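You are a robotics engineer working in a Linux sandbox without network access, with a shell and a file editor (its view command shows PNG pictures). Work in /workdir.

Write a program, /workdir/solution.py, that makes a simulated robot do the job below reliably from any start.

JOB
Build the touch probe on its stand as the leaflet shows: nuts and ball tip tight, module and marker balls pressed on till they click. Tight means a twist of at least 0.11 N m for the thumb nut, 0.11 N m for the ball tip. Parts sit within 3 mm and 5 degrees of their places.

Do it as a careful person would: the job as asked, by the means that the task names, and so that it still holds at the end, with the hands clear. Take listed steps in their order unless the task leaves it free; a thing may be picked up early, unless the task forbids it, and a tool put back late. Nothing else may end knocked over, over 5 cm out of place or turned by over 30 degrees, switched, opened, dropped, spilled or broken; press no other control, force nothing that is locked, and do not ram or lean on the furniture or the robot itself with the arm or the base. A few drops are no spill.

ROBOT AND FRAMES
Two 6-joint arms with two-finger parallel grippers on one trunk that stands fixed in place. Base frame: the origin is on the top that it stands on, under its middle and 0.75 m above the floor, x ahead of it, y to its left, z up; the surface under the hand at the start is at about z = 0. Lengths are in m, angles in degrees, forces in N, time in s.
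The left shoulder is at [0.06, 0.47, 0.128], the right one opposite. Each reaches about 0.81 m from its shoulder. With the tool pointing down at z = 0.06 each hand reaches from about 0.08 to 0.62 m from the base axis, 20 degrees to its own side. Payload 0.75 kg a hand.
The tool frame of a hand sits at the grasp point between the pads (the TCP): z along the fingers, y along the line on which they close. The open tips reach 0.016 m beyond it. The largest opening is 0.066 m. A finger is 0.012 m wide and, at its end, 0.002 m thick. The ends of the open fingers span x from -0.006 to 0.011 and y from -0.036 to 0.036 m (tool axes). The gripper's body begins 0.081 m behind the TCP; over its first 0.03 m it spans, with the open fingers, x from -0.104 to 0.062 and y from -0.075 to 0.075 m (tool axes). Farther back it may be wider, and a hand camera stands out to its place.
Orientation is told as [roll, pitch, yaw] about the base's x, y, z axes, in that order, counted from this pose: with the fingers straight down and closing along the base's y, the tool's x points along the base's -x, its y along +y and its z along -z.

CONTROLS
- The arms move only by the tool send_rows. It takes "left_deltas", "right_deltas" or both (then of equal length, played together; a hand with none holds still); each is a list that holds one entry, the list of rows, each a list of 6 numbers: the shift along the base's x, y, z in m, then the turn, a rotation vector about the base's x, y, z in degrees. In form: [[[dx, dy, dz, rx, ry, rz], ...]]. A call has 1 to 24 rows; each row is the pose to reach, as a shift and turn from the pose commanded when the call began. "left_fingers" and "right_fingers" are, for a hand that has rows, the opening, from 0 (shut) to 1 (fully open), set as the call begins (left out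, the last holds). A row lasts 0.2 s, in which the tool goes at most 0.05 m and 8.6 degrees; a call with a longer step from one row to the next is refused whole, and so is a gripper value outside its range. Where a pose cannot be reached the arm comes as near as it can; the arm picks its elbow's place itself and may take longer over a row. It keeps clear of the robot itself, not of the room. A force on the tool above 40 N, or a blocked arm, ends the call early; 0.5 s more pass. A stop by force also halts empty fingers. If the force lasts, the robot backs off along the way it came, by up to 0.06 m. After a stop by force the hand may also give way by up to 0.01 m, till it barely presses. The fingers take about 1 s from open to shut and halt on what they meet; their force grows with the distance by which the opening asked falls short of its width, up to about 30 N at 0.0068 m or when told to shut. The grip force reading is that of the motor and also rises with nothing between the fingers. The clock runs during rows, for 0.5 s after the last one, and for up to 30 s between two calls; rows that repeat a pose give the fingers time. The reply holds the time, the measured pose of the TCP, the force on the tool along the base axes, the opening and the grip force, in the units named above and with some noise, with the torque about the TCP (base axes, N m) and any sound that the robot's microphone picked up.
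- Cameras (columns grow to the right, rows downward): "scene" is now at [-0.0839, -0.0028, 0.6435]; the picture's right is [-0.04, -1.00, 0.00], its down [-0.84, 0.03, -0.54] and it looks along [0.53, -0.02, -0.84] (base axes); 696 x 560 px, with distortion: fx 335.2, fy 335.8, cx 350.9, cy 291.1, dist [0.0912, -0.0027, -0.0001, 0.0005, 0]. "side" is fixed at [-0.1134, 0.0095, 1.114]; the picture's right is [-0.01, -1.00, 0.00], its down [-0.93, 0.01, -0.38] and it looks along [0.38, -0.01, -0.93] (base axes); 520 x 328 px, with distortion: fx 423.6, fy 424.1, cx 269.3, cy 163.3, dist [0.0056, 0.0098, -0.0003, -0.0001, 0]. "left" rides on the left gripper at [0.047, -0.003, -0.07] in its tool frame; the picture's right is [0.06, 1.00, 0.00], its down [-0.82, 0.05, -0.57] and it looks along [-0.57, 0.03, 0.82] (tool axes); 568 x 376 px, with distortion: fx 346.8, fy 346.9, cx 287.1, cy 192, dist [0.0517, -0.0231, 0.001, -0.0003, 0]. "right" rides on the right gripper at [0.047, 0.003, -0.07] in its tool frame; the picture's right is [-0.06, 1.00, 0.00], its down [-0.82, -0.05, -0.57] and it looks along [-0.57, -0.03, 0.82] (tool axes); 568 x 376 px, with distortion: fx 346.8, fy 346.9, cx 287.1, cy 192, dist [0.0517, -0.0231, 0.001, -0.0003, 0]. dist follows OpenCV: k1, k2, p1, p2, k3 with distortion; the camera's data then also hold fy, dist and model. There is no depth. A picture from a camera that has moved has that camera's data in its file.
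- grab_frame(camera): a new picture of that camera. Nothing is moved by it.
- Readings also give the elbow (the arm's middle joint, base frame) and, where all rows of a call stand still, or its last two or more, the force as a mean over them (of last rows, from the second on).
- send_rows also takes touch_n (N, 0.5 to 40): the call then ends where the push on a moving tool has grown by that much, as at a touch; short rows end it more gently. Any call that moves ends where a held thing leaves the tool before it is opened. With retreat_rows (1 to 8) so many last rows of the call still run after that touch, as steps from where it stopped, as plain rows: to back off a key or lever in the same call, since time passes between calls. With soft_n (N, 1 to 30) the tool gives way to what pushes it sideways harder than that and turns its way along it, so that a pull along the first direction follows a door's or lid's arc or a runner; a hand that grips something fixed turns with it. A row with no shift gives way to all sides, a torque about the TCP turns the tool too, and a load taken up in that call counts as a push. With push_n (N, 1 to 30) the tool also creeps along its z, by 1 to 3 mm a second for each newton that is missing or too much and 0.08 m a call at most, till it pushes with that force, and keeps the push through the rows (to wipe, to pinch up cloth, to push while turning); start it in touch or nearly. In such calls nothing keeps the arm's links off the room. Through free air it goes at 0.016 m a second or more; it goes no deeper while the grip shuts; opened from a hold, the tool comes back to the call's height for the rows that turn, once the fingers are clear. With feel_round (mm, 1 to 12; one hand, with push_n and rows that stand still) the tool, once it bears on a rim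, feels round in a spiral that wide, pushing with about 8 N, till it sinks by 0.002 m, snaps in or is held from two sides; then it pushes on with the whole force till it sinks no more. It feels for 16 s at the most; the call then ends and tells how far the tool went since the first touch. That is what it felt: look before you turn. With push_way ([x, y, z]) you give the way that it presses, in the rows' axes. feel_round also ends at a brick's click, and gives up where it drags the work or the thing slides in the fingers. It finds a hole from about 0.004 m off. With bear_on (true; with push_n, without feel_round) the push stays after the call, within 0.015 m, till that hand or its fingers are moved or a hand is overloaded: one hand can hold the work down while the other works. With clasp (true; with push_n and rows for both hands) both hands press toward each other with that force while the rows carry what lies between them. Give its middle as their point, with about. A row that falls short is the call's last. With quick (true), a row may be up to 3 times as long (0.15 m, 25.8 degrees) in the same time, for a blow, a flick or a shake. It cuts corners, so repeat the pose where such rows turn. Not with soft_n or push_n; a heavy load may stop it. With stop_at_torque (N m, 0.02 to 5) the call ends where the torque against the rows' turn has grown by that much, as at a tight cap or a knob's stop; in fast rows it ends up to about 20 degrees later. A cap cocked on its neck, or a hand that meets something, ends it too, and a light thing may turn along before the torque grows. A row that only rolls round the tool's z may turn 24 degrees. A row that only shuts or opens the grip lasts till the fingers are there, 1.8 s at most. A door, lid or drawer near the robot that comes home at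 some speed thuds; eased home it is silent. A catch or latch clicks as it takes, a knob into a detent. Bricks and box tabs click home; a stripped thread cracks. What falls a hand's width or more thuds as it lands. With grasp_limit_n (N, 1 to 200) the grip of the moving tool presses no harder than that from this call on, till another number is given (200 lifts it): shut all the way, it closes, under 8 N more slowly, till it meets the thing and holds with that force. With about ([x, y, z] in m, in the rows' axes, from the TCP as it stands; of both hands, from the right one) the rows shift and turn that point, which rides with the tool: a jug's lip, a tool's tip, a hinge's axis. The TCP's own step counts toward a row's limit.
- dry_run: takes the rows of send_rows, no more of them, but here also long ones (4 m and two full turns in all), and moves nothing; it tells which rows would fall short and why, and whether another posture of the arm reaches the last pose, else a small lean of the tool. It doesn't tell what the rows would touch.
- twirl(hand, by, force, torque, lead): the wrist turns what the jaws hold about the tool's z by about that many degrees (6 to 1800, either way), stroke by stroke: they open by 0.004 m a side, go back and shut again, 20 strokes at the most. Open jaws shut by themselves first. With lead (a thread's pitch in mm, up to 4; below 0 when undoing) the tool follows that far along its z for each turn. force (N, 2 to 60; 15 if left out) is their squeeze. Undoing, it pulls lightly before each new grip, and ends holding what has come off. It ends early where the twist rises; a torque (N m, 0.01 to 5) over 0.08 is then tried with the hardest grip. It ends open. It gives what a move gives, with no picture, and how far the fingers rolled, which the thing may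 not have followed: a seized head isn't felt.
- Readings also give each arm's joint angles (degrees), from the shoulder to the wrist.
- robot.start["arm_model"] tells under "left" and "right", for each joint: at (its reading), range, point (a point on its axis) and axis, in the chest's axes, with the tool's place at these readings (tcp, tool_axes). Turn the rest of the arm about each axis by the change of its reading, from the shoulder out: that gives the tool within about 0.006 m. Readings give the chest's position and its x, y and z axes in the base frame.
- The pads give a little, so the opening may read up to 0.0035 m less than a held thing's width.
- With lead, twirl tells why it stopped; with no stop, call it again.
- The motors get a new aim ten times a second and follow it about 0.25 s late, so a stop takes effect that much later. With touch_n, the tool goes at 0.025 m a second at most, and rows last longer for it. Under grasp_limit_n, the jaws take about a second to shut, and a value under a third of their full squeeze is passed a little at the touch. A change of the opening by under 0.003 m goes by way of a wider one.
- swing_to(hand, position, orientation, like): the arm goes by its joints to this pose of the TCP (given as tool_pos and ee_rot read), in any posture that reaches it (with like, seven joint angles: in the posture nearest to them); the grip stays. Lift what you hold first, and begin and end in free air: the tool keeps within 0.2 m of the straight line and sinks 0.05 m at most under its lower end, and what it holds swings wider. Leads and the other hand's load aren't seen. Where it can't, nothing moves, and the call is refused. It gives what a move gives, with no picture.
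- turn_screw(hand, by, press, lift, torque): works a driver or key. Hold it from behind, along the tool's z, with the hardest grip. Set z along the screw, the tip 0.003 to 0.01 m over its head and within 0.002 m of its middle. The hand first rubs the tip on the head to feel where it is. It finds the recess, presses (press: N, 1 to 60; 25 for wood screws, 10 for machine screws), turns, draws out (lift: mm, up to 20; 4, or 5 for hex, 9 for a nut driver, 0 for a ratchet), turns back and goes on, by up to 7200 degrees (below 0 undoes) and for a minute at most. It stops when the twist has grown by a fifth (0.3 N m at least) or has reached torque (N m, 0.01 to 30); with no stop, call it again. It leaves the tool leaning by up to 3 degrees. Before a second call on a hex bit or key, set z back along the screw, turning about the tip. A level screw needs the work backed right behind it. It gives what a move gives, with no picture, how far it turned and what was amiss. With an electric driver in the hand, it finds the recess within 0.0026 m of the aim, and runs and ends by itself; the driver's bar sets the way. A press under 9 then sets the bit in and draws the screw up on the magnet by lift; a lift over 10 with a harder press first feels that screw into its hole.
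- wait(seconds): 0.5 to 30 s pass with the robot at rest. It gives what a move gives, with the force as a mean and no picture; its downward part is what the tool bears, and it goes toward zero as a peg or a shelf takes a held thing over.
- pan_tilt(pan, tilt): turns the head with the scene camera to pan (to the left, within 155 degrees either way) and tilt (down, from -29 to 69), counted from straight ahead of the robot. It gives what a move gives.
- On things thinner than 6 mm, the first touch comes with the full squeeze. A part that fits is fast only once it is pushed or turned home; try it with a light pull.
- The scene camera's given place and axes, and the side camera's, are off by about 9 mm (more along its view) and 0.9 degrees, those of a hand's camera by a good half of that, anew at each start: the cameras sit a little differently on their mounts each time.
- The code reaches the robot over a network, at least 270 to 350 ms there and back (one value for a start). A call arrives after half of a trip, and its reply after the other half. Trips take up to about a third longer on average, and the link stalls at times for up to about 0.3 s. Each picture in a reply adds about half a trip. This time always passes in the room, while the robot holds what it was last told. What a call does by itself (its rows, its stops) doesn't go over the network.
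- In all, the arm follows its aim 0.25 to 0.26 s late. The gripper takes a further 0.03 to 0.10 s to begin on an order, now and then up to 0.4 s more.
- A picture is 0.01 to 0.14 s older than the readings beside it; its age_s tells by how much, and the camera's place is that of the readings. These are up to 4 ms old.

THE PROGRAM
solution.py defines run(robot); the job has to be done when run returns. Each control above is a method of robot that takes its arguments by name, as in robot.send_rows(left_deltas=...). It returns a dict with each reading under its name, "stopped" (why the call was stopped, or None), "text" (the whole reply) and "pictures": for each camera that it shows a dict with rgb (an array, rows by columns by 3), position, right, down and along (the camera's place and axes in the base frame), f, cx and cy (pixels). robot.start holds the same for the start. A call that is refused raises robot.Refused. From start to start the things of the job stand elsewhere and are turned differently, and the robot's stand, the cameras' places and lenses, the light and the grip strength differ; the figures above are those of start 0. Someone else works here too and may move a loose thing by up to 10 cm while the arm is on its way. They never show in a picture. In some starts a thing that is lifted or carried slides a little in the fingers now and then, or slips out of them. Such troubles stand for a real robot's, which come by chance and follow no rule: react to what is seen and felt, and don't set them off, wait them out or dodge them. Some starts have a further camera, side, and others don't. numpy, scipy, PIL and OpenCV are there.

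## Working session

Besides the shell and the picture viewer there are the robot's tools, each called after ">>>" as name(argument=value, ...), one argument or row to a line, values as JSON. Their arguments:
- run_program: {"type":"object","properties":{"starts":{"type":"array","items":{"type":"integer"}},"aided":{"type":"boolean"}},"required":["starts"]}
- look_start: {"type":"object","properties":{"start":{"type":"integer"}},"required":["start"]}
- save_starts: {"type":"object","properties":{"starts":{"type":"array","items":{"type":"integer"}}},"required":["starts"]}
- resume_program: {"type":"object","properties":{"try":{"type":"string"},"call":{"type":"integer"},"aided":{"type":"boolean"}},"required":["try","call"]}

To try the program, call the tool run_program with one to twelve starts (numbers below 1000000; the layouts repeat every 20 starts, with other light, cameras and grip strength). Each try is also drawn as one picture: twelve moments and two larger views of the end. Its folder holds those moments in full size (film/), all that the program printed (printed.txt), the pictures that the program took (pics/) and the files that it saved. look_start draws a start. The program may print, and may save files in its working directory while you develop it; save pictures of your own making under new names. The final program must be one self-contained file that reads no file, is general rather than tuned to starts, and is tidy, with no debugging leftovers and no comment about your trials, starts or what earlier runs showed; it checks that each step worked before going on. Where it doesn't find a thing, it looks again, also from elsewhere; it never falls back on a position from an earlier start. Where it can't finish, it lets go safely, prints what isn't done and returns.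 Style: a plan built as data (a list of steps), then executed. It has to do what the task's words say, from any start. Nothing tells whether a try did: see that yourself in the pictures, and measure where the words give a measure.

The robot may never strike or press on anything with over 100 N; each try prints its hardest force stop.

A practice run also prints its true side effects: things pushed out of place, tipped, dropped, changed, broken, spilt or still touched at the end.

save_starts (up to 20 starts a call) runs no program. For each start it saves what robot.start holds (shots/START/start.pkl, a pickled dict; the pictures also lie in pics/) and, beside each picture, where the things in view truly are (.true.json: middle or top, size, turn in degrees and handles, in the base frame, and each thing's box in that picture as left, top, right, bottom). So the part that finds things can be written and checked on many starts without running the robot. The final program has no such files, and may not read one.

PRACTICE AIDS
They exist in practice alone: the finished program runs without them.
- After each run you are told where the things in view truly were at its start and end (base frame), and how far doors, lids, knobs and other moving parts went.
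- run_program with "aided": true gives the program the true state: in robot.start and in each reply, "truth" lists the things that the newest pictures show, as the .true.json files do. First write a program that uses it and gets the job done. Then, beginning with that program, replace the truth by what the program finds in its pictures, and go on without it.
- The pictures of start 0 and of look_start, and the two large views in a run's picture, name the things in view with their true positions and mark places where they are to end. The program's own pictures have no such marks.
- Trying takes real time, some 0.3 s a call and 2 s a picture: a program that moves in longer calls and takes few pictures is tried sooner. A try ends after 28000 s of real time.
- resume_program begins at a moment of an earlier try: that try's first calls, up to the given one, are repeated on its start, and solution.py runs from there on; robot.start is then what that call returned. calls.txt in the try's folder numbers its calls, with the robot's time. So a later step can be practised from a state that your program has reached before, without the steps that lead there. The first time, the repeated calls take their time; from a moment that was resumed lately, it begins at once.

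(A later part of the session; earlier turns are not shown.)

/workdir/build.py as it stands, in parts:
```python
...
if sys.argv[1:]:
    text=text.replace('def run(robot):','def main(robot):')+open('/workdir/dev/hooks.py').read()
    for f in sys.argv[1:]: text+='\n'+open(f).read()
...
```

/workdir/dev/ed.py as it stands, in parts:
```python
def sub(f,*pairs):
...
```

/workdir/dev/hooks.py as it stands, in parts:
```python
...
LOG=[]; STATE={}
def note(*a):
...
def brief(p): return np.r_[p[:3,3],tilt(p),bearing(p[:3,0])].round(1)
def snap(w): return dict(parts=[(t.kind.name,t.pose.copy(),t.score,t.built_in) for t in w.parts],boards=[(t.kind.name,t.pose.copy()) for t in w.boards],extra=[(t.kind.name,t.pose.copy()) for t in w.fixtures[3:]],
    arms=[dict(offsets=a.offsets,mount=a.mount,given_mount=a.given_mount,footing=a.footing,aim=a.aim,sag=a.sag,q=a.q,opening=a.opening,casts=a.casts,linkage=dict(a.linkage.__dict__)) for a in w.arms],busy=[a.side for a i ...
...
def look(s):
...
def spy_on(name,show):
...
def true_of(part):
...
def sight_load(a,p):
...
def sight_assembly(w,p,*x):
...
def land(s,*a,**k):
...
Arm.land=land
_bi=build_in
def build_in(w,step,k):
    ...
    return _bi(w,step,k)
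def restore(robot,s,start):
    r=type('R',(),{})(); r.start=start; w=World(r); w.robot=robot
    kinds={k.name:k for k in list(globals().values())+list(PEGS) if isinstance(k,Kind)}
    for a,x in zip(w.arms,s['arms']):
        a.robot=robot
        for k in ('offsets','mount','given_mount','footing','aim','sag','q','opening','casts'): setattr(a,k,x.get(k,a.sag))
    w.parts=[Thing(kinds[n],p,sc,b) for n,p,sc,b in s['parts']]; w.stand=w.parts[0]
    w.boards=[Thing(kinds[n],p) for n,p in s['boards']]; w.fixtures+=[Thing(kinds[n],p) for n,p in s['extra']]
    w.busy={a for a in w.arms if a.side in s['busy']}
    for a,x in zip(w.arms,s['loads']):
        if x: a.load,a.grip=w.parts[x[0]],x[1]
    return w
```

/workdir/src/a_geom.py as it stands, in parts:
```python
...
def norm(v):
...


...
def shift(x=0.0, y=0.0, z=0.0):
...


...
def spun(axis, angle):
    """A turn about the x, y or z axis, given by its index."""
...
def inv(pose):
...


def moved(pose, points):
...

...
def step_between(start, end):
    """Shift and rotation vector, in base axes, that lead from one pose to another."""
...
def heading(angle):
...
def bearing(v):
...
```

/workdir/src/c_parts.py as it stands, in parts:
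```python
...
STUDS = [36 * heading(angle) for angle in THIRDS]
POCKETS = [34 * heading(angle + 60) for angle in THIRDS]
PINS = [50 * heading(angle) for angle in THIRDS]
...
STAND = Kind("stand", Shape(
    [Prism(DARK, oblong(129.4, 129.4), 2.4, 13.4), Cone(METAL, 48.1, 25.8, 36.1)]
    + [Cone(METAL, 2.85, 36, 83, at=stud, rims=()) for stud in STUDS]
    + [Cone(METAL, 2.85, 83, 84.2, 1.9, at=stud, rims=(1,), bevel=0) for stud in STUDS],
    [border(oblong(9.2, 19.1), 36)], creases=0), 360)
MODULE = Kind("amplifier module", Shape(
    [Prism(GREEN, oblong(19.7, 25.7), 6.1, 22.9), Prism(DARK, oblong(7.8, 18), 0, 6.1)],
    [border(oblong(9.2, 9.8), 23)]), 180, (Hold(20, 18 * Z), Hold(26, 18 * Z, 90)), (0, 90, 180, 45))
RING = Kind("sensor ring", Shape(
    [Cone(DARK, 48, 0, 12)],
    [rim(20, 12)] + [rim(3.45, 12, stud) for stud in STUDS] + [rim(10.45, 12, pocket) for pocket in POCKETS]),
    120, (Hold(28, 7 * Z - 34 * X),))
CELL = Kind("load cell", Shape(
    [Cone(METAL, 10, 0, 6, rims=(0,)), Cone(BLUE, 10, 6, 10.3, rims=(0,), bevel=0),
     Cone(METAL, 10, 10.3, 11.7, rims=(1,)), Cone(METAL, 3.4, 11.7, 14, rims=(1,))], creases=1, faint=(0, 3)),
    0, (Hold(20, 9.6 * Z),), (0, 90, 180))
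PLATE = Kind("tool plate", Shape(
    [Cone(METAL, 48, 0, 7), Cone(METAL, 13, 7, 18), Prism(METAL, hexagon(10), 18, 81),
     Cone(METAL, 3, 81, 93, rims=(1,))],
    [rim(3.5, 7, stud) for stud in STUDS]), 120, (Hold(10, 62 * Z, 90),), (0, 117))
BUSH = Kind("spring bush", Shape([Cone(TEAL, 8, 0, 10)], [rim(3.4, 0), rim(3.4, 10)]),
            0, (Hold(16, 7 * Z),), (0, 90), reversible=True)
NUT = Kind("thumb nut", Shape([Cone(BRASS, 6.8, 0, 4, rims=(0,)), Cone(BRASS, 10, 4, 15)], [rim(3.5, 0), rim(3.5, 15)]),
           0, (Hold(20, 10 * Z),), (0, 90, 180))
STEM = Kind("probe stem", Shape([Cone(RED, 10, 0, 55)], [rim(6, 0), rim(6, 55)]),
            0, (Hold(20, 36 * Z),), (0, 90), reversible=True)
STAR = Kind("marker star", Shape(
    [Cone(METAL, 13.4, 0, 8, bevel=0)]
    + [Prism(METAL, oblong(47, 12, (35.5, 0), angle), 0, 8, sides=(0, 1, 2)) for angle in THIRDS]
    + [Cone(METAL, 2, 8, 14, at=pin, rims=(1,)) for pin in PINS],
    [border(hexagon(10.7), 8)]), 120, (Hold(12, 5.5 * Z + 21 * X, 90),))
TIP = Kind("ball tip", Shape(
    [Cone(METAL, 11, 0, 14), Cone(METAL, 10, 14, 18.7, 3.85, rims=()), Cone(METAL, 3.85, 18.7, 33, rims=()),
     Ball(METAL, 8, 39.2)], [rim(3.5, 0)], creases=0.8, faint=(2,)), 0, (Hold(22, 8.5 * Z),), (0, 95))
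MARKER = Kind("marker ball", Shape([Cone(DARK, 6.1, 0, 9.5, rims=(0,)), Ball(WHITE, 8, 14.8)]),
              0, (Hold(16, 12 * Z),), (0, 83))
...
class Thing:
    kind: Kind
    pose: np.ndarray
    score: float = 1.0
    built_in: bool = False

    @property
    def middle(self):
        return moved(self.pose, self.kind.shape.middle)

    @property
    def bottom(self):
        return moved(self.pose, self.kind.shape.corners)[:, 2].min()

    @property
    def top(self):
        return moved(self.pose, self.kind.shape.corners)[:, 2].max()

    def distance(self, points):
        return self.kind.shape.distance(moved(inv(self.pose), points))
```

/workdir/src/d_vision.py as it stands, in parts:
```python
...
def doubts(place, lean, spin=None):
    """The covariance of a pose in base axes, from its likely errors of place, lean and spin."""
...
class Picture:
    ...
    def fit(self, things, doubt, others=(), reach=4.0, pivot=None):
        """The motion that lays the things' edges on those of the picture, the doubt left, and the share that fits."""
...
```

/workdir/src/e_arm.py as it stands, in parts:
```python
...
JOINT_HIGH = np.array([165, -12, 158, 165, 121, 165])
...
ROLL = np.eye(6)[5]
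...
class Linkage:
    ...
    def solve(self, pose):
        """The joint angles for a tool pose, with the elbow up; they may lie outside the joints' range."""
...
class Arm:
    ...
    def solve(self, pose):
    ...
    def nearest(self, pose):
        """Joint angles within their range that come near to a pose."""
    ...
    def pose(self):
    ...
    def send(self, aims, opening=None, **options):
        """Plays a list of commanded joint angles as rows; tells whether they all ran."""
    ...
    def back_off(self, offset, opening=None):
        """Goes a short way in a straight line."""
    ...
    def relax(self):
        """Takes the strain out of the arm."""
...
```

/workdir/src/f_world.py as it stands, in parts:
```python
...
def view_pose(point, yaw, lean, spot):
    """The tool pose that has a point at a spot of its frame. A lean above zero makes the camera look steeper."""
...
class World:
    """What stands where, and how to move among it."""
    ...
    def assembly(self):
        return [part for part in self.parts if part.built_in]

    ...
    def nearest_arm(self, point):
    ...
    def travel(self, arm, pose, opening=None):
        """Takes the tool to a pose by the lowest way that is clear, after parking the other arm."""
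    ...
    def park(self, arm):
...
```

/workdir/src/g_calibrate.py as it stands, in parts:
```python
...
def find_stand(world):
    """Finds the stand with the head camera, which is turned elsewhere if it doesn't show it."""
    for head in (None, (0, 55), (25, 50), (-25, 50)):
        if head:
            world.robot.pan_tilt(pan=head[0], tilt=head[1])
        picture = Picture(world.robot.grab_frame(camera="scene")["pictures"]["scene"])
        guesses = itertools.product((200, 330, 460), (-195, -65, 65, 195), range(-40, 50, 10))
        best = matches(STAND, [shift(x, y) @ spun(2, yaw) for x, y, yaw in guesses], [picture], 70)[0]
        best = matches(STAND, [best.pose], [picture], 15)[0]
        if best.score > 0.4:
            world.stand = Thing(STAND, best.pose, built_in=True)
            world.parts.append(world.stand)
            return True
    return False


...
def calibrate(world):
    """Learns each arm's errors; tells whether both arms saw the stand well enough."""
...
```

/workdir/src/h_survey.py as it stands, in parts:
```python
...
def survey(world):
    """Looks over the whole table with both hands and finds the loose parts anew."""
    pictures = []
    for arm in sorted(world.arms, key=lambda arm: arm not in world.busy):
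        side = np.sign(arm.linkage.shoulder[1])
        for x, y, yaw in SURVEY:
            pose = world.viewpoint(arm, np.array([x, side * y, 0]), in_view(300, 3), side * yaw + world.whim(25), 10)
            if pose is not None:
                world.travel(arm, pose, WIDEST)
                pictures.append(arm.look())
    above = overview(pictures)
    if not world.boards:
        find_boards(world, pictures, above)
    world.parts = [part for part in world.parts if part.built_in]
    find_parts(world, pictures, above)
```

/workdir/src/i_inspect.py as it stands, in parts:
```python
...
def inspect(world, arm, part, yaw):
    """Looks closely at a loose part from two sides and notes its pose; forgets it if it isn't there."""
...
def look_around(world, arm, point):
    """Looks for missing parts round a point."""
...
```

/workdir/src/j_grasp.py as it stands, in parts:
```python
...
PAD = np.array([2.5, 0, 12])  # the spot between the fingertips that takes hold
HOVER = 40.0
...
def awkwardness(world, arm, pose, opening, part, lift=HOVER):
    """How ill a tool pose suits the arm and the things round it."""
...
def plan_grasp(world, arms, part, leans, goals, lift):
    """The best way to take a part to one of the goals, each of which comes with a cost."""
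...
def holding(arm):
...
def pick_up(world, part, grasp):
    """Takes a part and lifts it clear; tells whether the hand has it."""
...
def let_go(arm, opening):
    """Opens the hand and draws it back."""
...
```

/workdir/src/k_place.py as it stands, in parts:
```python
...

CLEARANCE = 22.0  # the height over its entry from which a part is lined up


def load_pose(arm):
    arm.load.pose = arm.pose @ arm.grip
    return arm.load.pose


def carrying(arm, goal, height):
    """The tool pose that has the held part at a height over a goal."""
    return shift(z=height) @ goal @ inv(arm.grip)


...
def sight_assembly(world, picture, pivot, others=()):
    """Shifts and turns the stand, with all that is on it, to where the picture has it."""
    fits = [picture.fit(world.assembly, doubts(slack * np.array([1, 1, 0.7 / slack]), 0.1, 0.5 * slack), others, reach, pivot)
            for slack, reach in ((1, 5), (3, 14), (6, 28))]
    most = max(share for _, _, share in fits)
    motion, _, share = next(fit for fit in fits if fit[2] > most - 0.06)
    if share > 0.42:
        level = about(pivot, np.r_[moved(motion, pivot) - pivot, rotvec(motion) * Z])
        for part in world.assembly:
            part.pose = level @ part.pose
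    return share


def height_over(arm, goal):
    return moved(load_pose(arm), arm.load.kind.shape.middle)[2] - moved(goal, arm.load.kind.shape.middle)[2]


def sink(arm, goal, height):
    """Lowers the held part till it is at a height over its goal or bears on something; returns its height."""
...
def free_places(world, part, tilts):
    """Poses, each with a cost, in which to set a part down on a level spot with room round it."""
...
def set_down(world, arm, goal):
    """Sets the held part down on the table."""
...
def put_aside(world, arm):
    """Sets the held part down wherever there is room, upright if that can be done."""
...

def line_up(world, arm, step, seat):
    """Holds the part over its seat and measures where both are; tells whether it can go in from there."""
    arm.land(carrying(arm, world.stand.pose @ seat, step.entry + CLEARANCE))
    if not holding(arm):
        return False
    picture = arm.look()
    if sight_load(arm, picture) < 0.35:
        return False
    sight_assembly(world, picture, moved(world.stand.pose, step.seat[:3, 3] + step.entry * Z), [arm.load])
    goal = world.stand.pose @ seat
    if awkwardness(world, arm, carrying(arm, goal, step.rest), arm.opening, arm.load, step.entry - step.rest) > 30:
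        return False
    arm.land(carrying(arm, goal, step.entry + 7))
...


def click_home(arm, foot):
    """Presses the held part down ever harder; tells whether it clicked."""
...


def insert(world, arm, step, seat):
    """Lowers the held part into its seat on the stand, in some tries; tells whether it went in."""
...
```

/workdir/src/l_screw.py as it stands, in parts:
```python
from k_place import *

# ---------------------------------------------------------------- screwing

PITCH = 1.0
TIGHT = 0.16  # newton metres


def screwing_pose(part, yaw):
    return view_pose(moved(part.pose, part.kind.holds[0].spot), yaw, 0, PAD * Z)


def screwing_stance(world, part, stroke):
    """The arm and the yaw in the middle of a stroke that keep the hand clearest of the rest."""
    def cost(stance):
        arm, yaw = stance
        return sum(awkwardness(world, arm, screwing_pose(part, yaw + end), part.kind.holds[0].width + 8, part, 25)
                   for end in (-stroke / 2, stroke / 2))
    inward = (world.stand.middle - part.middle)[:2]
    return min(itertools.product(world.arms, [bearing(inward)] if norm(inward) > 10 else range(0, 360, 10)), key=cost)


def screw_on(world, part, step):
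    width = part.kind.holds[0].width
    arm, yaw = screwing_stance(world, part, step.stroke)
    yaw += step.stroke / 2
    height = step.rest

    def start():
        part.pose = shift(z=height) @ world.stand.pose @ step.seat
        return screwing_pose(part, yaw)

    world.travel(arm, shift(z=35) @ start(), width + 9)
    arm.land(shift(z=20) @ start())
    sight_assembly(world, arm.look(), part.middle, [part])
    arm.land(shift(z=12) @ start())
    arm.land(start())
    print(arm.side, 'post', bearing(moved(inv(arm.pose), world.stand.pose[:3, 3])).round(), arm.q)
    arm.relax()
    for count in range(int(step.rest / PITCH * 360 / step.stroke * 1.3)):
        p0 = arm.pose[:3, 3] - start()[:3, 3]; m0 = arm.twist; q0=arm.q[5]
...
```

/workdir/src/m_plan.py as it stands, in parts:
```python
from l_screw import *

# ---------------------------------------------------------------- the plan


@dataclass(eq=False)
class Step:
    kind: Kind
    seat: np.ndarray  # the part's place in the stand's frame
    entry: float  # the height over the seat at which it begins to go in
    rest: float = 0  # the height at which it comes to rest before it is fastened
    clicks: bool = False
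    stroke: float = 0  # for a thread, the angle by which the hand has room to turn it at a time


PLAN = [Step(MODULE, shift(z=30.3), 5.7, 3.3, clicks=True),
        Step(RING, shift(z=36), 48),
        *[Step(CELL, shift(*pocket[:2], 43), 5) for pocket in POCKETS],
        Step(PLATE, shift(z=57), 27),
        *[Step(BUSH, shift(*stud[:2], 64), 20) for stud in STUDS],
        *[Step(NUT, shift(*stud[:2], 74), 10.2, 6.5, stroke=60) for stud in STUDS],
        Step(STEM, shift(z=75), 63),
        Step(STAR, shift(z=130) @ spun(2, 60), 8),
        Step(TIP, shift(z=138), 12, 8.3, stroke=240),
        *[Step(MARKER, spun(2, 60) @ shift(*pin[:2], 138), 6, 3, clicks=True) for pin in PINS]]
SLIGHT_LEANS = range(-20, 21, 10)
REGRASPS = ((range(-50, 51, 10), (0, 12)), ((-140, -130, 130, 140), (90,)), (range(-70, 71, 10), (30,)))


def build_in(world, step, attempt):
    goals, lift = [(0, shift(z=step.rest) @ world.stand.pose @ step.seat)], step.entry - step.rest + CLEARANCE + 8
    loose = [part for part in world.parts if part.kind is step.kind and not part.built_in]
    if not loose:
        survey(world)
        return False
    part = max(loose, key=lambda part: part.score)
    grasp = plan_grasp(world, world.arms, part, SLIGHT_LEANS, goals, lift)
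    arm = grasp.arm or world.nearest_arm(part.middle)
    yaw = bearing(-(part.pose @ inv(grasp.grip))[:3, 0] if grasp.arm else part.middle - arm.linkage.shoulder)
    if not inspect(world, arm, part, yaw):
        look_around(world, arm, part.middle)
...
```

View /workdir/tmp/leaf.png

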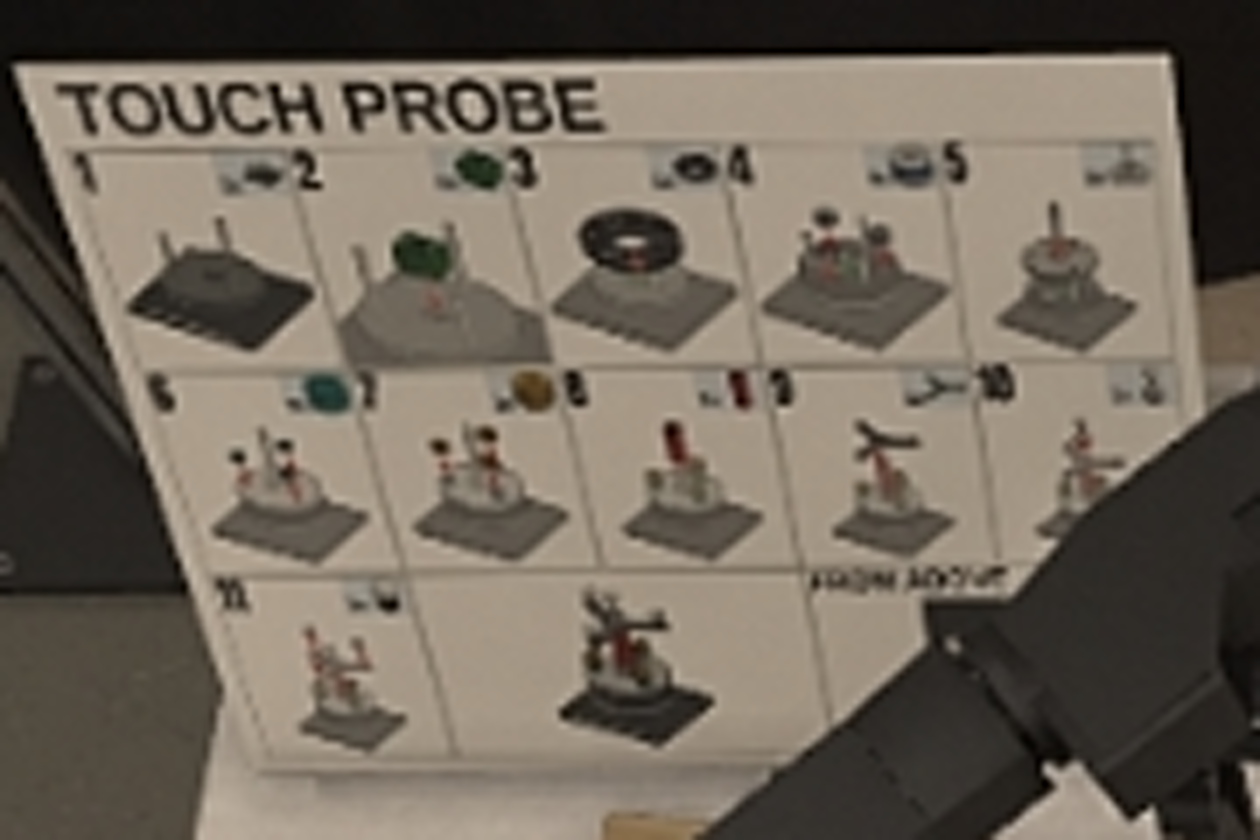

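```bash
cd /workdir && cat > tmp/e.py <<'EOF'
import sys; sys.path.insert(0,'/workdir/dev')
from ed import sub
sub('c_parts.py','''    built_in: bool = False
''','''    seat: object = None  # where on the stand it is built in
''')
sub('f_world.py','return [part for part in self.parts if part.built_in]','return [part for part in self.parts if part.seat or part is self.stand]')
sub('g_calibrate.py','Thing(STAND, best.pose, built_in=True)\n            world.parts.append(world.stand)','Thing(STAND, best.pose)\n            world.parts = [world.stand]')
sub('h_survey.py','world.parts = [part for part in world.parts if part.built_in]','world.parts = world.assembly')
sub('k_place.py',
'''CLEARANCE = 22.0  # the height over its entry from which a part is lined up
''','''CLEARANCE = 22.0  # the height over its entry from which a part is lined up


@dataclass(eq=False)
class Seat:
    kind: Kind
    pose: np.ndarray  # the part's place in the stand's frame
    entry: float  # the height over that place at which it begins to go in
    rest: float = 0  # the height at which it comes to rest before it is fastened
    clicks: bool = False
    stroke: float = 0  # for a thread, the angle by which the hand has room to turn it at a time
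''',
'''    fits = [picture.fit(world.assembly, doubts(slack * np.array([1, 1, 0.7 / slack]), 0.1, 0.5 * slack), others, reach, pivot)
''','''    things = [part for part in world.assembly if part not in others]
    fits = [picture.fit(things, doubts(np.array([slack, slack, 0.7]), 0.1, 0.5 * slack), others, reach, pivot)
''',
'''def height_over(arm, goal):''','''def sight_seated(world, picture, part, seat):
    """Measures how far over its seat a part is; None if the picture doesn't show it there."""
    sight_assembly(world, picture, part.middle, [part])
    home, fits = Thing(part.kind, world.stand.pose @ seat.pose), []
    for height in np.arange(0, min(seat.entry, 12) + 1.5, 1.5):
        guess = Thing(part.kind, shift(z=height) @ home.pose)
        motion, _, share = picture.fit([guess], doubts(np.array([0.15, 0.15, 1]), 0.5, 1),
                                       [other for other in world.assembly if other is not part], reach=5)
        fits.append(Thing(part.kind, motion @ guess.pose, share))
    best = max(fits, key=lambda fit: fit.score)
    part.score = best.score
    if best.score < 0.3:
        return None
    part.pose = best.pose
    return (best.middle - home.middle)[2]


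def height_over(arm, goal):''',
('def line_up(world','def click_home'),'''def line_up(world, arm, seat, place):
    """Holds the part over its place and measures where both are; tells whether it can go in from there."""
    arm.land(carrying(arm, world.stand.pose @ place, seat.entry + CLEARANCE))
    if not holding(arm):
        return False
    picture = arm.look()
    if sight_load(arm, picture) < 0.35:
        return False
    sight_assembly(world, picture, moved(world.stand.pose, seat.pose[:3, 3] + seat.entry * Z), [arm.load])
    goal = world.stand.pose @ place
    if awkwardness(world, arm, carrying(arm, goal, seat.rest), arm.opening, arm.load, seat.entry - seat.rest) > 30:
        return False
    arm.land(carrying(arm, goal, seat.entry + 7))
    return holding(arm)


''',
('def insert(world',None),'''def insert(world, arm, seat, place):
    """Lowers the held part into its place on the stand, in some tries; tells whether it went in."""
    world.travel(arm, carrying(arm, world.stand.pose @ place, seat.entry + CLEARANCE + 12))
    inside = max(seat.entry - 4, (seat.entry + seat.rest) / 2 + 0.7)
    for attempt in range(9):
        if not holding(arm) or ((attempt % 3 == 0 or seat.clicks) and not line_up(world, arm, seat, place)):
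            return False
        goal = shift(*(0.6 * heading(137.5 * attempt) * max(attempt - 1, 0) ** 0.5)) @ world.stand.pose @ place
        arm.land(carrying(arm, goal, seat.entry - 4), free=False)
        if sink(arm, goal, inside - 2) < inside or seat.clicks:
            sink(arm, goal, seat.rest - 3)
            if not seat.clicks or click_home(arm, arm.grip[:3, 3]):
                return holding(arm)
    return False
''')
open('/workdir/src/l_screw.py','w').write('''from k_place import *

# ---------------------------------------------------------------- screwing

PITCH = 1.0
TIGHT = 0.2  # newton metres: the twist that is asked for, and more than the wrist's friction on top of it
SNUG = 1.0  # the height over its seat down to which a part is run before any is tightened


def screwing_pose(part, yaw):
    return view_pose(moved(part.pose, part.kind.holds[0].spot), yaw, 0, PAD * Z)


def screwing_stance(world, part, stroke):
    """The arm and the yaw in the middle of a stroke that keep the hand clearest of the rest."""
    def cost(stance):
        arm, yaw = stance
        roll = abs(arm.solve(screwing_pose(part, yaw))[5]) + stroke / 2
        return max(roll + 10 - JOINT_HIGH[5], 0) + sum(
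            awkwardness(world, arm, screwing_pose(part, yaw + end), part.kind.holds[0].width + 8, part, 25)
            for end in (-stroke / 2, stroke / 2))

    inward = (world.stand.middle - part.middle)[:2]
    return min(itertools.product(world.arms, [bearing(inward)] if norm(inward) > 10 else range(0, 360, 10)), key=cost)


def screw(world, part, seat, height, lowest):
    """Turns a part from one height down to a lower one, stroke by stroke; tells whether it got tight on the way."""
    def start():
        part.pose = shift(z=max(height, 0)) @ world.stand.pose @ seat.pose
        return screwing_pose(part, yaw + seat.stroke / 2)

    width, lead = part.kind.holds[0].width, PITCH * seat.stroke / 360
    arm, yaw = screwing_stance(world, part, seat.stroke)
    world.travel(arm, shift(z=35) @ start(), width + 9)
    arm.land(shift(z=20) @ start())
    sight_assembly(world, arm.look(), part.middle, [part])
    arm.land(shift(z=12) @ start())
    arm.land(start())
    arm.relax()
    for count in range(1, 1 + round((height - lowest) / lead)):
        ran = arm.send([arm.aim] * 2 + [arm.aim + seat.stroke * ROLL], width - 4)
        if not ran or arm.twist > TIGHT or arm.opening < width - 3.3:
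            break
        height -= lead
        aim = arm.nearest(start()) + arm.sag
        arm.send([np.where(ROLL, arm.aim, aim)] * 2 + [aim], width + 9)
        arm.sag = arm.sag + 0.25 * (arm.nearest(start()) - arm.q)
        if count % 10 == 0:
            sight_assembly(world, arm.look(), part.middle, [part])
    tight = arm.twist > TIGHT
    let_go(arm, width + 9)
    return tight, arm
''')
open('/workdir/src/m_plan.py','w').write('''from l_screw import *

# ---------------------------------------------------------------- the plan

SLIGHT_LEANS = range(-20, 21, 10)
REGRASPS = ((range(-50, 51, 10), (0, 12)), ((-140, -130, 130, 140), (90,)), (range(-70, 71, 10), (30,)))


def build_in(world, seat, attempt):
    goals, lift = [(0, shift(z=seat.rest) @ world.stand.pose @ seat.pose)], seat.entry - seat.rest + CLEARANCE + 8
    loose = [part for part in world.parts if part.kind is seat.kind and not part.seat]
    if not loose:
        survey(world)
        return False
    part = max(loose, key=lambda part: part.score)
    grasp = plan_grasp(world, world.arms, part, SLIGHT_LEANS, goals, lift)
    arm = grasp.arm or world.nearest_arm(part.middle)
    yaw = bearing(-(part.pose @ inv(grasp.grip))[:3, 0] if grasp.arm else part.middle - arm.linkage.shoulder)
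    if not inspect(world, arm, part, yaw):
        look_around(world, arm, part.middle)
        return False
    grasp = plan_grasp(world, [arm], part, SLIGHT_LEANS, goals, lift)
    if grasp.cost > 15 + 4 * attempt:
        for leans, tilts in REGRASPS:
            grasp = plan_grasp(world, [arm], part, leans, free_places(world, part, tilts), HOVER)
            if grasp.arm:
                if pick_up(world, part, grasp):
                    set_down(world, arm, grasp.goal)
                break
        return False
    if not pick_up(world, part, grasp):
        return False
    if not insert(world, arm, seat, shift(z=-seat.rest) @ inv(world.stand.pose) @ grasp.goal):
        if holding(arm):
            arm.back_off(30 * Z)
            put_aside(world, arm)
        else:
            arm.load = None
            world.parts.remove(part)
            look_around(world, arm, arm.pose[:3, 3])
        return False
    let_go(arm, grasp.width + 8)
    sight_seated(world, arm.look(), part, seat)
    if seat.stroke:
        _, arm = screw(world, part, seat, seat.rest, SNUG)
        sight_seated(world, arm.look(), part, seat)
    part.pose, part.seat = shift(z=SNUG * bool(seat.stroke)) @ world.stand.pose @ seat.pose, seat
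    return True


def tighten(world, seat, attempt):
    part = next(part for part in world.parts if part.seat is seat)
    tight, arm = screw(world, part, seat, SNUG, -2)
    sight_seated(world, arm.look(), part, seat)
    part.pose = world.stand.pose @ seat.pose
    return tight or attempt > 0


NUTS = [Seat(NUT, shift(*stud[:2], 74), 10.2, 6.5, stroke=60) for stud in STUDS]
BALL_TIP = Seat(TIP, shift(z=138), 12, 8.3, stroke=240)
PLAN = [(build_in, Seat(MODULE, shift(z=30.3), 5.7, 3.3, clicks=True)),
        (build_in, Seat(RING, shift(z=36), 48)),
        *[(build_in, Seat(CELL, shift(*pocket[:2], 43), 5)) for pocket in POCKETS],
        (build_in, Seat(PLATE, shift(z=57), 27)),
        *[(build_in, Seat(BUSH, shift(*stud[:2], 64), 20)) for stud in STUDS],
        *[(build_in, nut) for nut in NUTS],
        *[(tighten, nut) for nut in NUTS],
        (build_in, Seat(STEM, shift(z=75), 63)),
        (build_in, Seat(STAR, shift(z=130) @ spun(2, 60), 8)),
        (build_in, BALL_TIP),
        (tighten, BALL_TIP),
        *[(build_in, Seat(MARKER, spun(2, 60) @ shift(*pin[:2], 138), 6, 3, clicks=True)) for pin in PINS]]


def run(robot):
    world = World(robot)
    for arm in world.arms:
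        world.park(arm)
    if find_stand(world) and calibrate(world):
        carry_out(world, PLAN)


def carry_out(world, plan):
    for action, seat in plan:
        if not any(action(world, seat, attempt) for attempt in range(7)):
            print("not done:", seat.kind.name)
            break
    for arm in world.busy:
        world.park(arm)
''')
sub('/workdir/dev/hooks.py',
't.score,t.built_in) for t in w.parts]','t.score,[s for _,s in PLAN].index(t.seat) if t.seat else None) for t in w.parts]',
('_bi=build_in','def restore'),'''def stepper(i,f):
    def g(w,seat,k):
        LOG.append(dict(what='step',n=STATE['n'],i=i,world=snap(w))); note('==== step',i,f.__name__,seat.kind.name)
        return f(w,seat,k)
    return g
PLAN=[(stepper(i,f),s) for i,(f,s) in enumerate(PLAN)]
_ss=sight_seated
def sight_seated(w,p,part,seat):
    r=_ss(w,p,part,seat); note('seated',r if r is None else round(r,1),round(part.score,2),step_between(w.stand.pose@seat.pose,part.pose).round(1),'true',true_of(part))
    LOG.append(dict(what='thing',n=p.n,kind=part.kind.name,pose=part.pose.copy())); return r
spy_on('screw',lambda r,*a:(r[0],r[1].side))
''',
'Thing(kinds[n],p,sc,b) for n,p,sc,b','Thing(kinds[n],p,sc,None if b is None else PLAN[b][1]) for n,p,sc,b')
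EOF
python tmp/e.py && python build.py dev/m_none.py
```

```text
1749 lines
```

>>> run_program(
  starts=[40,43,46,49,54,58],
  aided=true,
)

```text
start 40: the program ran to its end; ended at 2147 s after 1000 calls; force stops 0; side effects: none; picture: runs/024_start40/film.png
truly, at the start (base frame, m): sensor ring middle [0.361, 0.393, 0.014], turned 42.0 degrees; load cell middle [0.157, -0.05, 0.007], turned 175.0 degrees; load cell middle [0.304, -0.153, 0.007], turned -30.0 degrees; load cell middle [0.232, -0.383, 0.015], turned -109.0 degrees; tool plate middle [0.385, 0.216, 0.054], turned 26.0 degrees; spring bush middle [0.153, -0.199, 0.005], turned -177.0 degrees; spring bush middle [0.23, -0.341, 0.013], turned 76.0 degrees; spring bush middle [0.432, -0.162, 0.005], turned -141.0 degrees; probe stem middle [0.411, -0.445, 0.036], turned 119.0 degrees; marker star middle [0.191, 0.218, 0.015], turned 157.0 degrees; amplifier module middle [0.245, 0.436, 0.02], turned -174.0 degrees; thumb nut middle [0.441, -0.107, 0.008], turned 146.0 degrees; thumb nut middle [0.436, -0.225, 0.016], turned 170.0 degrees; thumb nut middle [0.262, -0.125, 0.008], turned 28.0 degrees; ball tip middle [0.261, -0.456, 0.032], turned 66.0 degrees; marker ball middle [0.199, -0.25, 0.02], turned 104.0 degrees
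truly, at the end (base frame, m): sensor ring middle [0.281, 0.004, 0.042], turned 33.0 degrees; load cell middle [0.299, -0.025, 0.05], turned 162.0 degrees; load cell middle [0.248, 0.003, 0.05], turned 3.0 degrees; load cell middle [0.296, 0.034, 0.05], turned 166.0 degrees; tool plate middle [0.282, 0.004, 0.103], turned 32.0 degrees; spring bush middle [0.262, 0.034, 0.069], turned 63.0 degrees; spring bush middle [0.264, -0.028, 0.069], turned 109.0 degrees; spring bush middle [0.317, 0.006, 0.068], turned -84.0 degrees; probe stem middle [0.282, 0.004, 0.104], turned 122.0 degrees; marker star middle [0.288, 0.015, 0.138], turned 151.0 degrees; amplifier module middle [0.281, 0.004, 0.042], turned 94.0 degrees; thumb nut middle [0.264, -0.028, 0.082], turned 161.0 degrees; thumb nut middle [0.262, 0.034, 0.082], turned -158.0 degrees; thumb nut middle [0.317, 0.006, 0.081], turned 129.0 degrees; ball tip middle [0.283, 0.005, 0.167], turned -4.0 degrees; marker ball middle [0.199, -0.25, 0.02], turned 104.0 degrees
Traceback (most recent call last):
  File "solution.py", line 1665, in call
    t=time.time(); r=getattr(s.robot,name)(**k); STATE['n']+=1
                     ~~~~~~~~~~~~~~~~~~~~~^^^^^
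Refused: row 3 steps farther than a row can; nothing moved
real 2297 calls 2028

start 43: the program ran to its end; ended at 1260 s after 609 calls; force stops 0; side effects: none; picture: runs/024_start43/film.png
truly, at the start (base frame, m): sensor ring middle [0.331, 0.467, 0.011], turned -5.0 degrees; load cell middle [0.474, -0.144, 0.007], turned 123.0 degrees; load cell middle [0.229, -0.261, 0.007], turned 5.0 degrees; load cell middle [0.531, -0.271, 0.007], turned 50.0 degrees; tool plate middle [0.339, 0.232, 0.054], turned -114.0 degrees; spring bush middle [0.226, 0.004, 0.005], turned 20.0 degrees; spring bush middle [0.562, -0.439, 0.005], turned 177.0 degrees; spring bush middle [0.499, -0.467, 0.013], turned -38.0 degrees; probe stem middle [0.481, -0.365, 0.036], turned 54.0 degrees; marker star middle [0.211, 0.149, 0.011], turned 67.0 degrees; amplifier module middle [0.315, 0.054, 0.012], turned -116.0 degrees; thumb nut middle [0.252, -0.458, 0.016], turned -165.0 degrees; thumb nut middle [0.328, -0.177, 0.008], turned 64.0 degrees; thumb nut middle [0.383, -0.345, 0.016], turned -73.0 degrees; ball tip middle [0.361, -0.479, 0.032], turned 177.0 degrees; marker ball middle [0.456, -0.004, 0.012], turned -73.0 degrees
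truly, at the end (base frame, m): sensor ring middle [0.33, -0.05, 0.042], turned 151.0 degrees; load cell middle [0.296, -0.051, 0.05], turned 64.0 degrees; load cell middle [0.347, -0.079, 0.05], turned 66.0 degrees; load cell middle [0.346, -0.02, 0.05], turned -173.0 degrees; tool plate middle [0.394, 0.034, 0.065], turned -122.0 degrees; spring bush middle [0.226, 0.004, 0.005], turned 20.0 degrees; spring bush middle [0.562, -0.439, 0.005], turned 177.0 degrees; spring bush middle [0.499, -0.467, 0.013], turned -38.0 degrees; probe stem middle [0.481, -0.365, 0.036], turned 54.0 degrees; marker star middle [0.211, 0.149, 0.011], turned 67.0 degrees; amplifier module middle [0.33, -0.05, 0.042], turned -90.0 degrees; thumb nut middle [0.252, -0.458, 0.016], turned -165.0 degrees; thumb nut middle [0.328, -0.177, 0.008], turned 64.0 degrees; thumb nut middle [0.383, -0.345, 0.016], turned -73.0 degrees; ball tip middle [0.361, -0.479, 0.032], turned 177.0 degrees; marker ball middle [0.456, -0.004, 0.012], turned -73.0 degrees
not done: tool plate
real 1280 calls 810

start 46: the program ran to its end; ended at 1904 s after 877 calls; force stops 0; side effects: none; picture: runs/024_start46/film.png
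truly, at the start (base frame, m): sensor ring middle [0.438, 0.353, 0.014], turned -154.0 degrees; load cell middle [0.238, -0.179, 0.007], turned -41.0 degrees; load cell middle [0.472, -0.191, 0.007], turned -5.0 degrees; load cell middle [0.269, -0.322, 0.015], turned 28.0 degrees; tool plate middle [0.472, 0.21, 0.054], turned 1.0 degrees; spring bush middle [0.289, -0.257, 0.013], turned -12.0 degrees; spring bush middle [0.214, -0.007, 0.005], turned -165.0 degrees; spring bush middle [0.358, -0.179, 0.005], turned -108.0 degrees; probe stem middle [0.229, -0.278, 0.028], turned -44.0 degrees; marker star middle [0.207, 0.237, 0.011], turned -142.0 degrees; amplifier module middle [0.237, 0.341, 0.02], turned -129.0 degrees; thumb nut middle [0.328, -0.559, 0.008], turned -140.0 degrees; thumb nut middle [0.463, -0.052, 0.008], turned -168.0 degrees; thumb nut middle [0.394, -0.503, 0.016], turned 77.0 degrees; ball tip middle [0.282, -0.429, 0.032], turned 76.0 degrees; marker ball middle [0.391, -0.361, 0.02], turned -165.0 degrees
truly, at the end (base frame, m): sensor ring middle [0.323, -0.054, 0.042], turned 155.0 degrees; load cell middle [0.337, -0.023, 0.05], turned 150.0 degrees; load cell middle [0.29, -0.057, 0.05], turned 123.0 degrees; tool plate middle [0.324, -0.055, 0.103], turned -85.0 degrees; spring bush middle [0.309, -0.088, 0.069], turned -12.0 degrees; spring bush middle [0.303, -0.026, 0.069], turned 79.0 degrees; spring bush middle [0.36, -0.051, 0.069], turned 18.0 degrees; probe stem middle [0.324, -0.055, 0.103], turned -22.0 degrees; marker star middle [0.331, -0.065, 0.138], turned 36.0 degrees; amplifier module middle [0.324, -0.054, 0.042], turned -84.0 degrees; thumb nut middle [0.303, -0.025, 0.082], turned -25.0 degrees; thumb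 nut middle [0.36, -0.051, 0.081], turned 98.0 degrees; thumb nut middle [0.309, -0.087, 0.081], turned -88.0 degrees; ball tip middle [0.325, -0.056, 0.167], turned 123.0 degrees; marker ball middle [0.391, -0.361, 0.02], turned -165.0 degrees; marker ball middle [0.439, -0.013, 0.012], turned -137.0 degrees
Traceback (most recent call last):
  File "solution.py", line 1665, in call
    t=time.time(); r=getattr(s.robot,name)(**k); STATE['n']+=1
                     ~~~~~~~~~~~~~~~~~~~~~^^^^^
Refused: row 3 steps farther than a row can; nothing moved
real 2197 calls 1920

start 49: the program ran to its end; ended at 2307 s after 1063 calls; force stops 0; side effects: none; picture: runs/024_start49/film.png
truly, at the start (base frame, m): sensor ring middle [0.439, 0.474, 0.012], turned -18.0 degrees; load cell middle [0.352, -0.407, 0.015], turned -88.0 degrees; load cell middle [0.54, -0.517, 0.007], turned 46.0 degrees; load cell middle [0.261, -0.477, 0.015], turned 23.0 degrees; tool plate middle [0.341, 0.206, 0.054], turned 66.0 degrees; spring bush middle [0.414, -0.275, 0.013], turned 81.0 degrees; spring bush middle [0.25, -0.419, 0.013], turned -80.0 degrees; spring bush middle [0.377, -0.264, 0.013], turned 106.0 degrees; probe stem middle [0.351, -0.34, 0.036], turned -110.0 degrees; marker star middle [0.494, 0.023, 0.007], turned 80.0 degrees; amplifier module middle [0.314, 0.065, 0.012], turned -115.0 degrees; thumb nut middle [0.465, -0.11, 0.008], turned -73.0 degrees; thumb nut middle [0.394, -0.151, 0.008], turned 49.0 degrees; thumb nut middle [0.525, -0.454, 0.008], turned 23.0 degrees; ball tip middle [0.232, -0.548, 0.024], turned 31.0 degrees; marker ball middle [0.229, -0.235, 0.012], turned 112.0 degrees
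truly, at the end (base frame, m): sensor ring middle [0.326, -0.052, 0.042], turned -87.0 degrees; load cell middle [0.344, -0.081, 0.05], turned 19.0 degrees; load cell middle [0.293, -0.053, 0.05], turned 18.0 degrees; load cell middle [0.341, -0.022, 0.05], turned 84.0 degrees; tool plate middle [0.327, -0.052, 0.103], turned 32.0 degrees; spring bush middle [0.308, -0.021, 0.069], turned 20.0 degrees; spring bush middle [0.31, -0.083, 0.069], turned 61.0 degrees; spring bush middle [0.363, -0.051, 0.068], turned -89.0 degrees; probe stem middle [0.328, -0.052, 0.104], turned -63.0 degrees; marker star middle [0.334, -0.061, 0.138], turned 33.0 degrees; amplifier module middle [0.327, -0.052, 0.042], turned -88.0 degrees; thumb nut middle [0.307, -0.022, 0.082], turned 92.0 degrees; thumb nut middle [0.363, -0.05, 0.081], turned -18.0 degrees; thumb nut middle [0.31, -0.084, 0.082], turned 91.0 degrees; ball tip middle [0.328, -0.051, 0.167], turned 40.0 degrees; marker ball middle [0.229, -0.235, 0.012], turned 112.0 degrees
Traceback (most recent call last):
  File "solution.py", line 1665, in call
    t=time.time(); r=getattr(s.robot,name)(**k); STATE['n']+=1
                     ~~~~~~~~~~~~~~~~~~~~~^^^^^
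Refused: row 3 steps farther than a row can; nothing moved
real 2376 calls 2092

start 54: the program ran to its end; ended at 1035 s after 455 calls; force stops 0; side effects: none; picture: runs/024_start54/film.png
truly, at the start (base frame, m): sensor ring middle [0.373, 0.401, 0.014], turned -179.0 degrees; load cell middle [0.459, -0.457, 0.015], turned 178.0 degrees; load cell middle [0.406, -0.157, 0.007], turned 59.0 degrees; load cell middle [0.309, -0.552, 0.007], turned 78.0 degrees; tool plate middle [0.439, 0.195, 0.054], turned -36.0 degrees; spring bush middle [0.254, -0.473, 0.013], turned -79.0 degrees; spring bush middle [0.207, -0.352, 0.005], turned -75.0 degrees; spring bush middle [0.295, -0.329, 0.013], turned 148.0 degrees; probe stem middle [0.372, -0.214, 0.028], turned 26.0 degrees; marker star middle [0.28, 0.185, 0.015], turned 160.0 degrees; amplifier module middle [0.263, 0.369, 0.02], turned 153.0 degrees; thumb nut middle [0.49, -0.424, 0.016], turned -7.0 degrees; thumb nut middle [0.503, -0.231, 0.008], turned 85.0 degrees; thumb nut middle [0.242, -0.213, 0.008], turned -53.0 degrees; ball tip middle [0.346, -0.159, 0.024], turned 84.0 degrees; marker ball middle [0.383, -0.407, 0.02], turned -158.0 degrees
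truly, at the end (base frame, m): sensor ring middle [0.33, -0.051, 0.042], turned 30.0 degrees; load cell middle [0.354, -0.045, 0.055], turned -170.0 degrees; load cell middle [0.346, -0.022, 0.05], turned 67.0 degrees; load cell middle [0.174, -0.093, 0.007], turned 97.0 degrees; tool plate middle [0.439, 0.195, 0.054], turned -36.0 degrees; spring bush middle [0.254, -0.473, 0.013], turned -79.0 degrees; spring bush middle [0.207, -0.352, 0.005], turned -75.0 degrees; spring bush middle [0.295, -0.329, 0.013], turned 148.0 degrees; probe stem middle [0.372, -0.214, 0.028], turned 26.0 degrees; marker star middle [0.28, 0.185, 0.015], turned 160.0 degrees; amplifier module middle [0.33, -0.05, 0.042], turned 90.0 degrees; thumb nut middle [0.49, -0.424, 0.016], turned -7.0 degrees; thumb nut middle [0.503, -0.231, 0.008], turned 85.0 degrees; thumb nut middle [0.242, -0.213, 0.008], turned -53.0 degrees; ball tip middle [0.346, -0.159, 0.024], turned 84.0 degrees; marker ball middle [0.383, -0.407, 0.02], turned -158.0 degrees
not done: load cell
real 953 calls 772

start 58: the program ran to its end; ended at 1822 s after 856 calls; force stops 0; side effects: none; picture: runs/024_start58/film.png
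truly, at the start (base frame, m): sensor ring middle [0.389, 0.467, 0.011], turned 113.0 degrees; load cell middle [0.405, -0.408, 0.015], turned 131.0 degrees; load cell middle [0.423, -0.119, 0.007], turned -66.0 degrees; load cell middle [0.211, -0.348, 0.007], turned 27.0 degrees; tool plate middle [0.446, 0.203, 0.054], turned -81.0 degrees; spring bush middle [0.335, -0.427, 0.013], turned -137.0 degrees; spring bush middle [0.507, -0.123, 0.005], turned 108.0 degrees; spring bush middle [0.34, -0.209, 0.005], turned -131.0 degrees; probe stem middle [0.4, -0.346, 0.036], turned -78.0 degrees; marker star middle [0.236, 0.221, 0.015], turned -72.0 degrees; amplifier module middle [0.395, 0.356, 0.02], turned -112.0 degrees; thumb nut middle [0.302, -0.168, 0.008], turned 102.0 degrees; thumb nut middle [0.196, -0.447, 0.008], turned -149.0 degrees; thumb nut middle [0.508, -0.377, 0.016], turned 25.0 degrees; ball tip middle [0.219, -0.235, 0.024], turned 120.0 degrees; marker ball middle [0.368, -0.45, 0.02], turned -177.0 degrees
truly, at the end (base frame, m): sensor ring middle [0.332, -0.052, 0.042], turned -88.0 degrees; load cell middle [0.299, -0.053, 0.05], turned 163.0 degrees; load cell middle [0.348, -0.022, 0.05], turned 27.0 degrees; load cell middle [0.351, -0.081, 0.05], turned 44.0 degrees; tool plate middle [0.332, -0.052, 0.103], turned -88.0 degrees; spring bush middle [0.315, -0.084, 0.069], turned -75.0 degrees; spring bush middle [0.313, -0.021, 0.069], turned -130.0 degrees; spring bush middle [0.368, -0.05, 0.069], turned -11.0 degrees; probe stem middle [0.4, -0.346, 0.036], turned -78.0 degrees; marker star middle [0.236, 0.221, 0.015], turned -72.0 degrees; amplifier module middle [0.332, -0.052, 0.042], turned 92.0 degrees; thumb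 nut middle [0.368, -0.051, 0.083], turned -41.0 degrees; thumb nut middle [0.196, -0.447, 0.008], turned -149.0 degrees; thumb nut middle [0.312, -0.022, 0.083], turned -110.0 degrees; ball tip middle [0.219, -0.235, 0.024], turned 120.0 degrees; marker ball middle [0.368, -0.45, 0.02], turned -177.0 degrees
not done: thumb nut
real 1639 calls 1399
```

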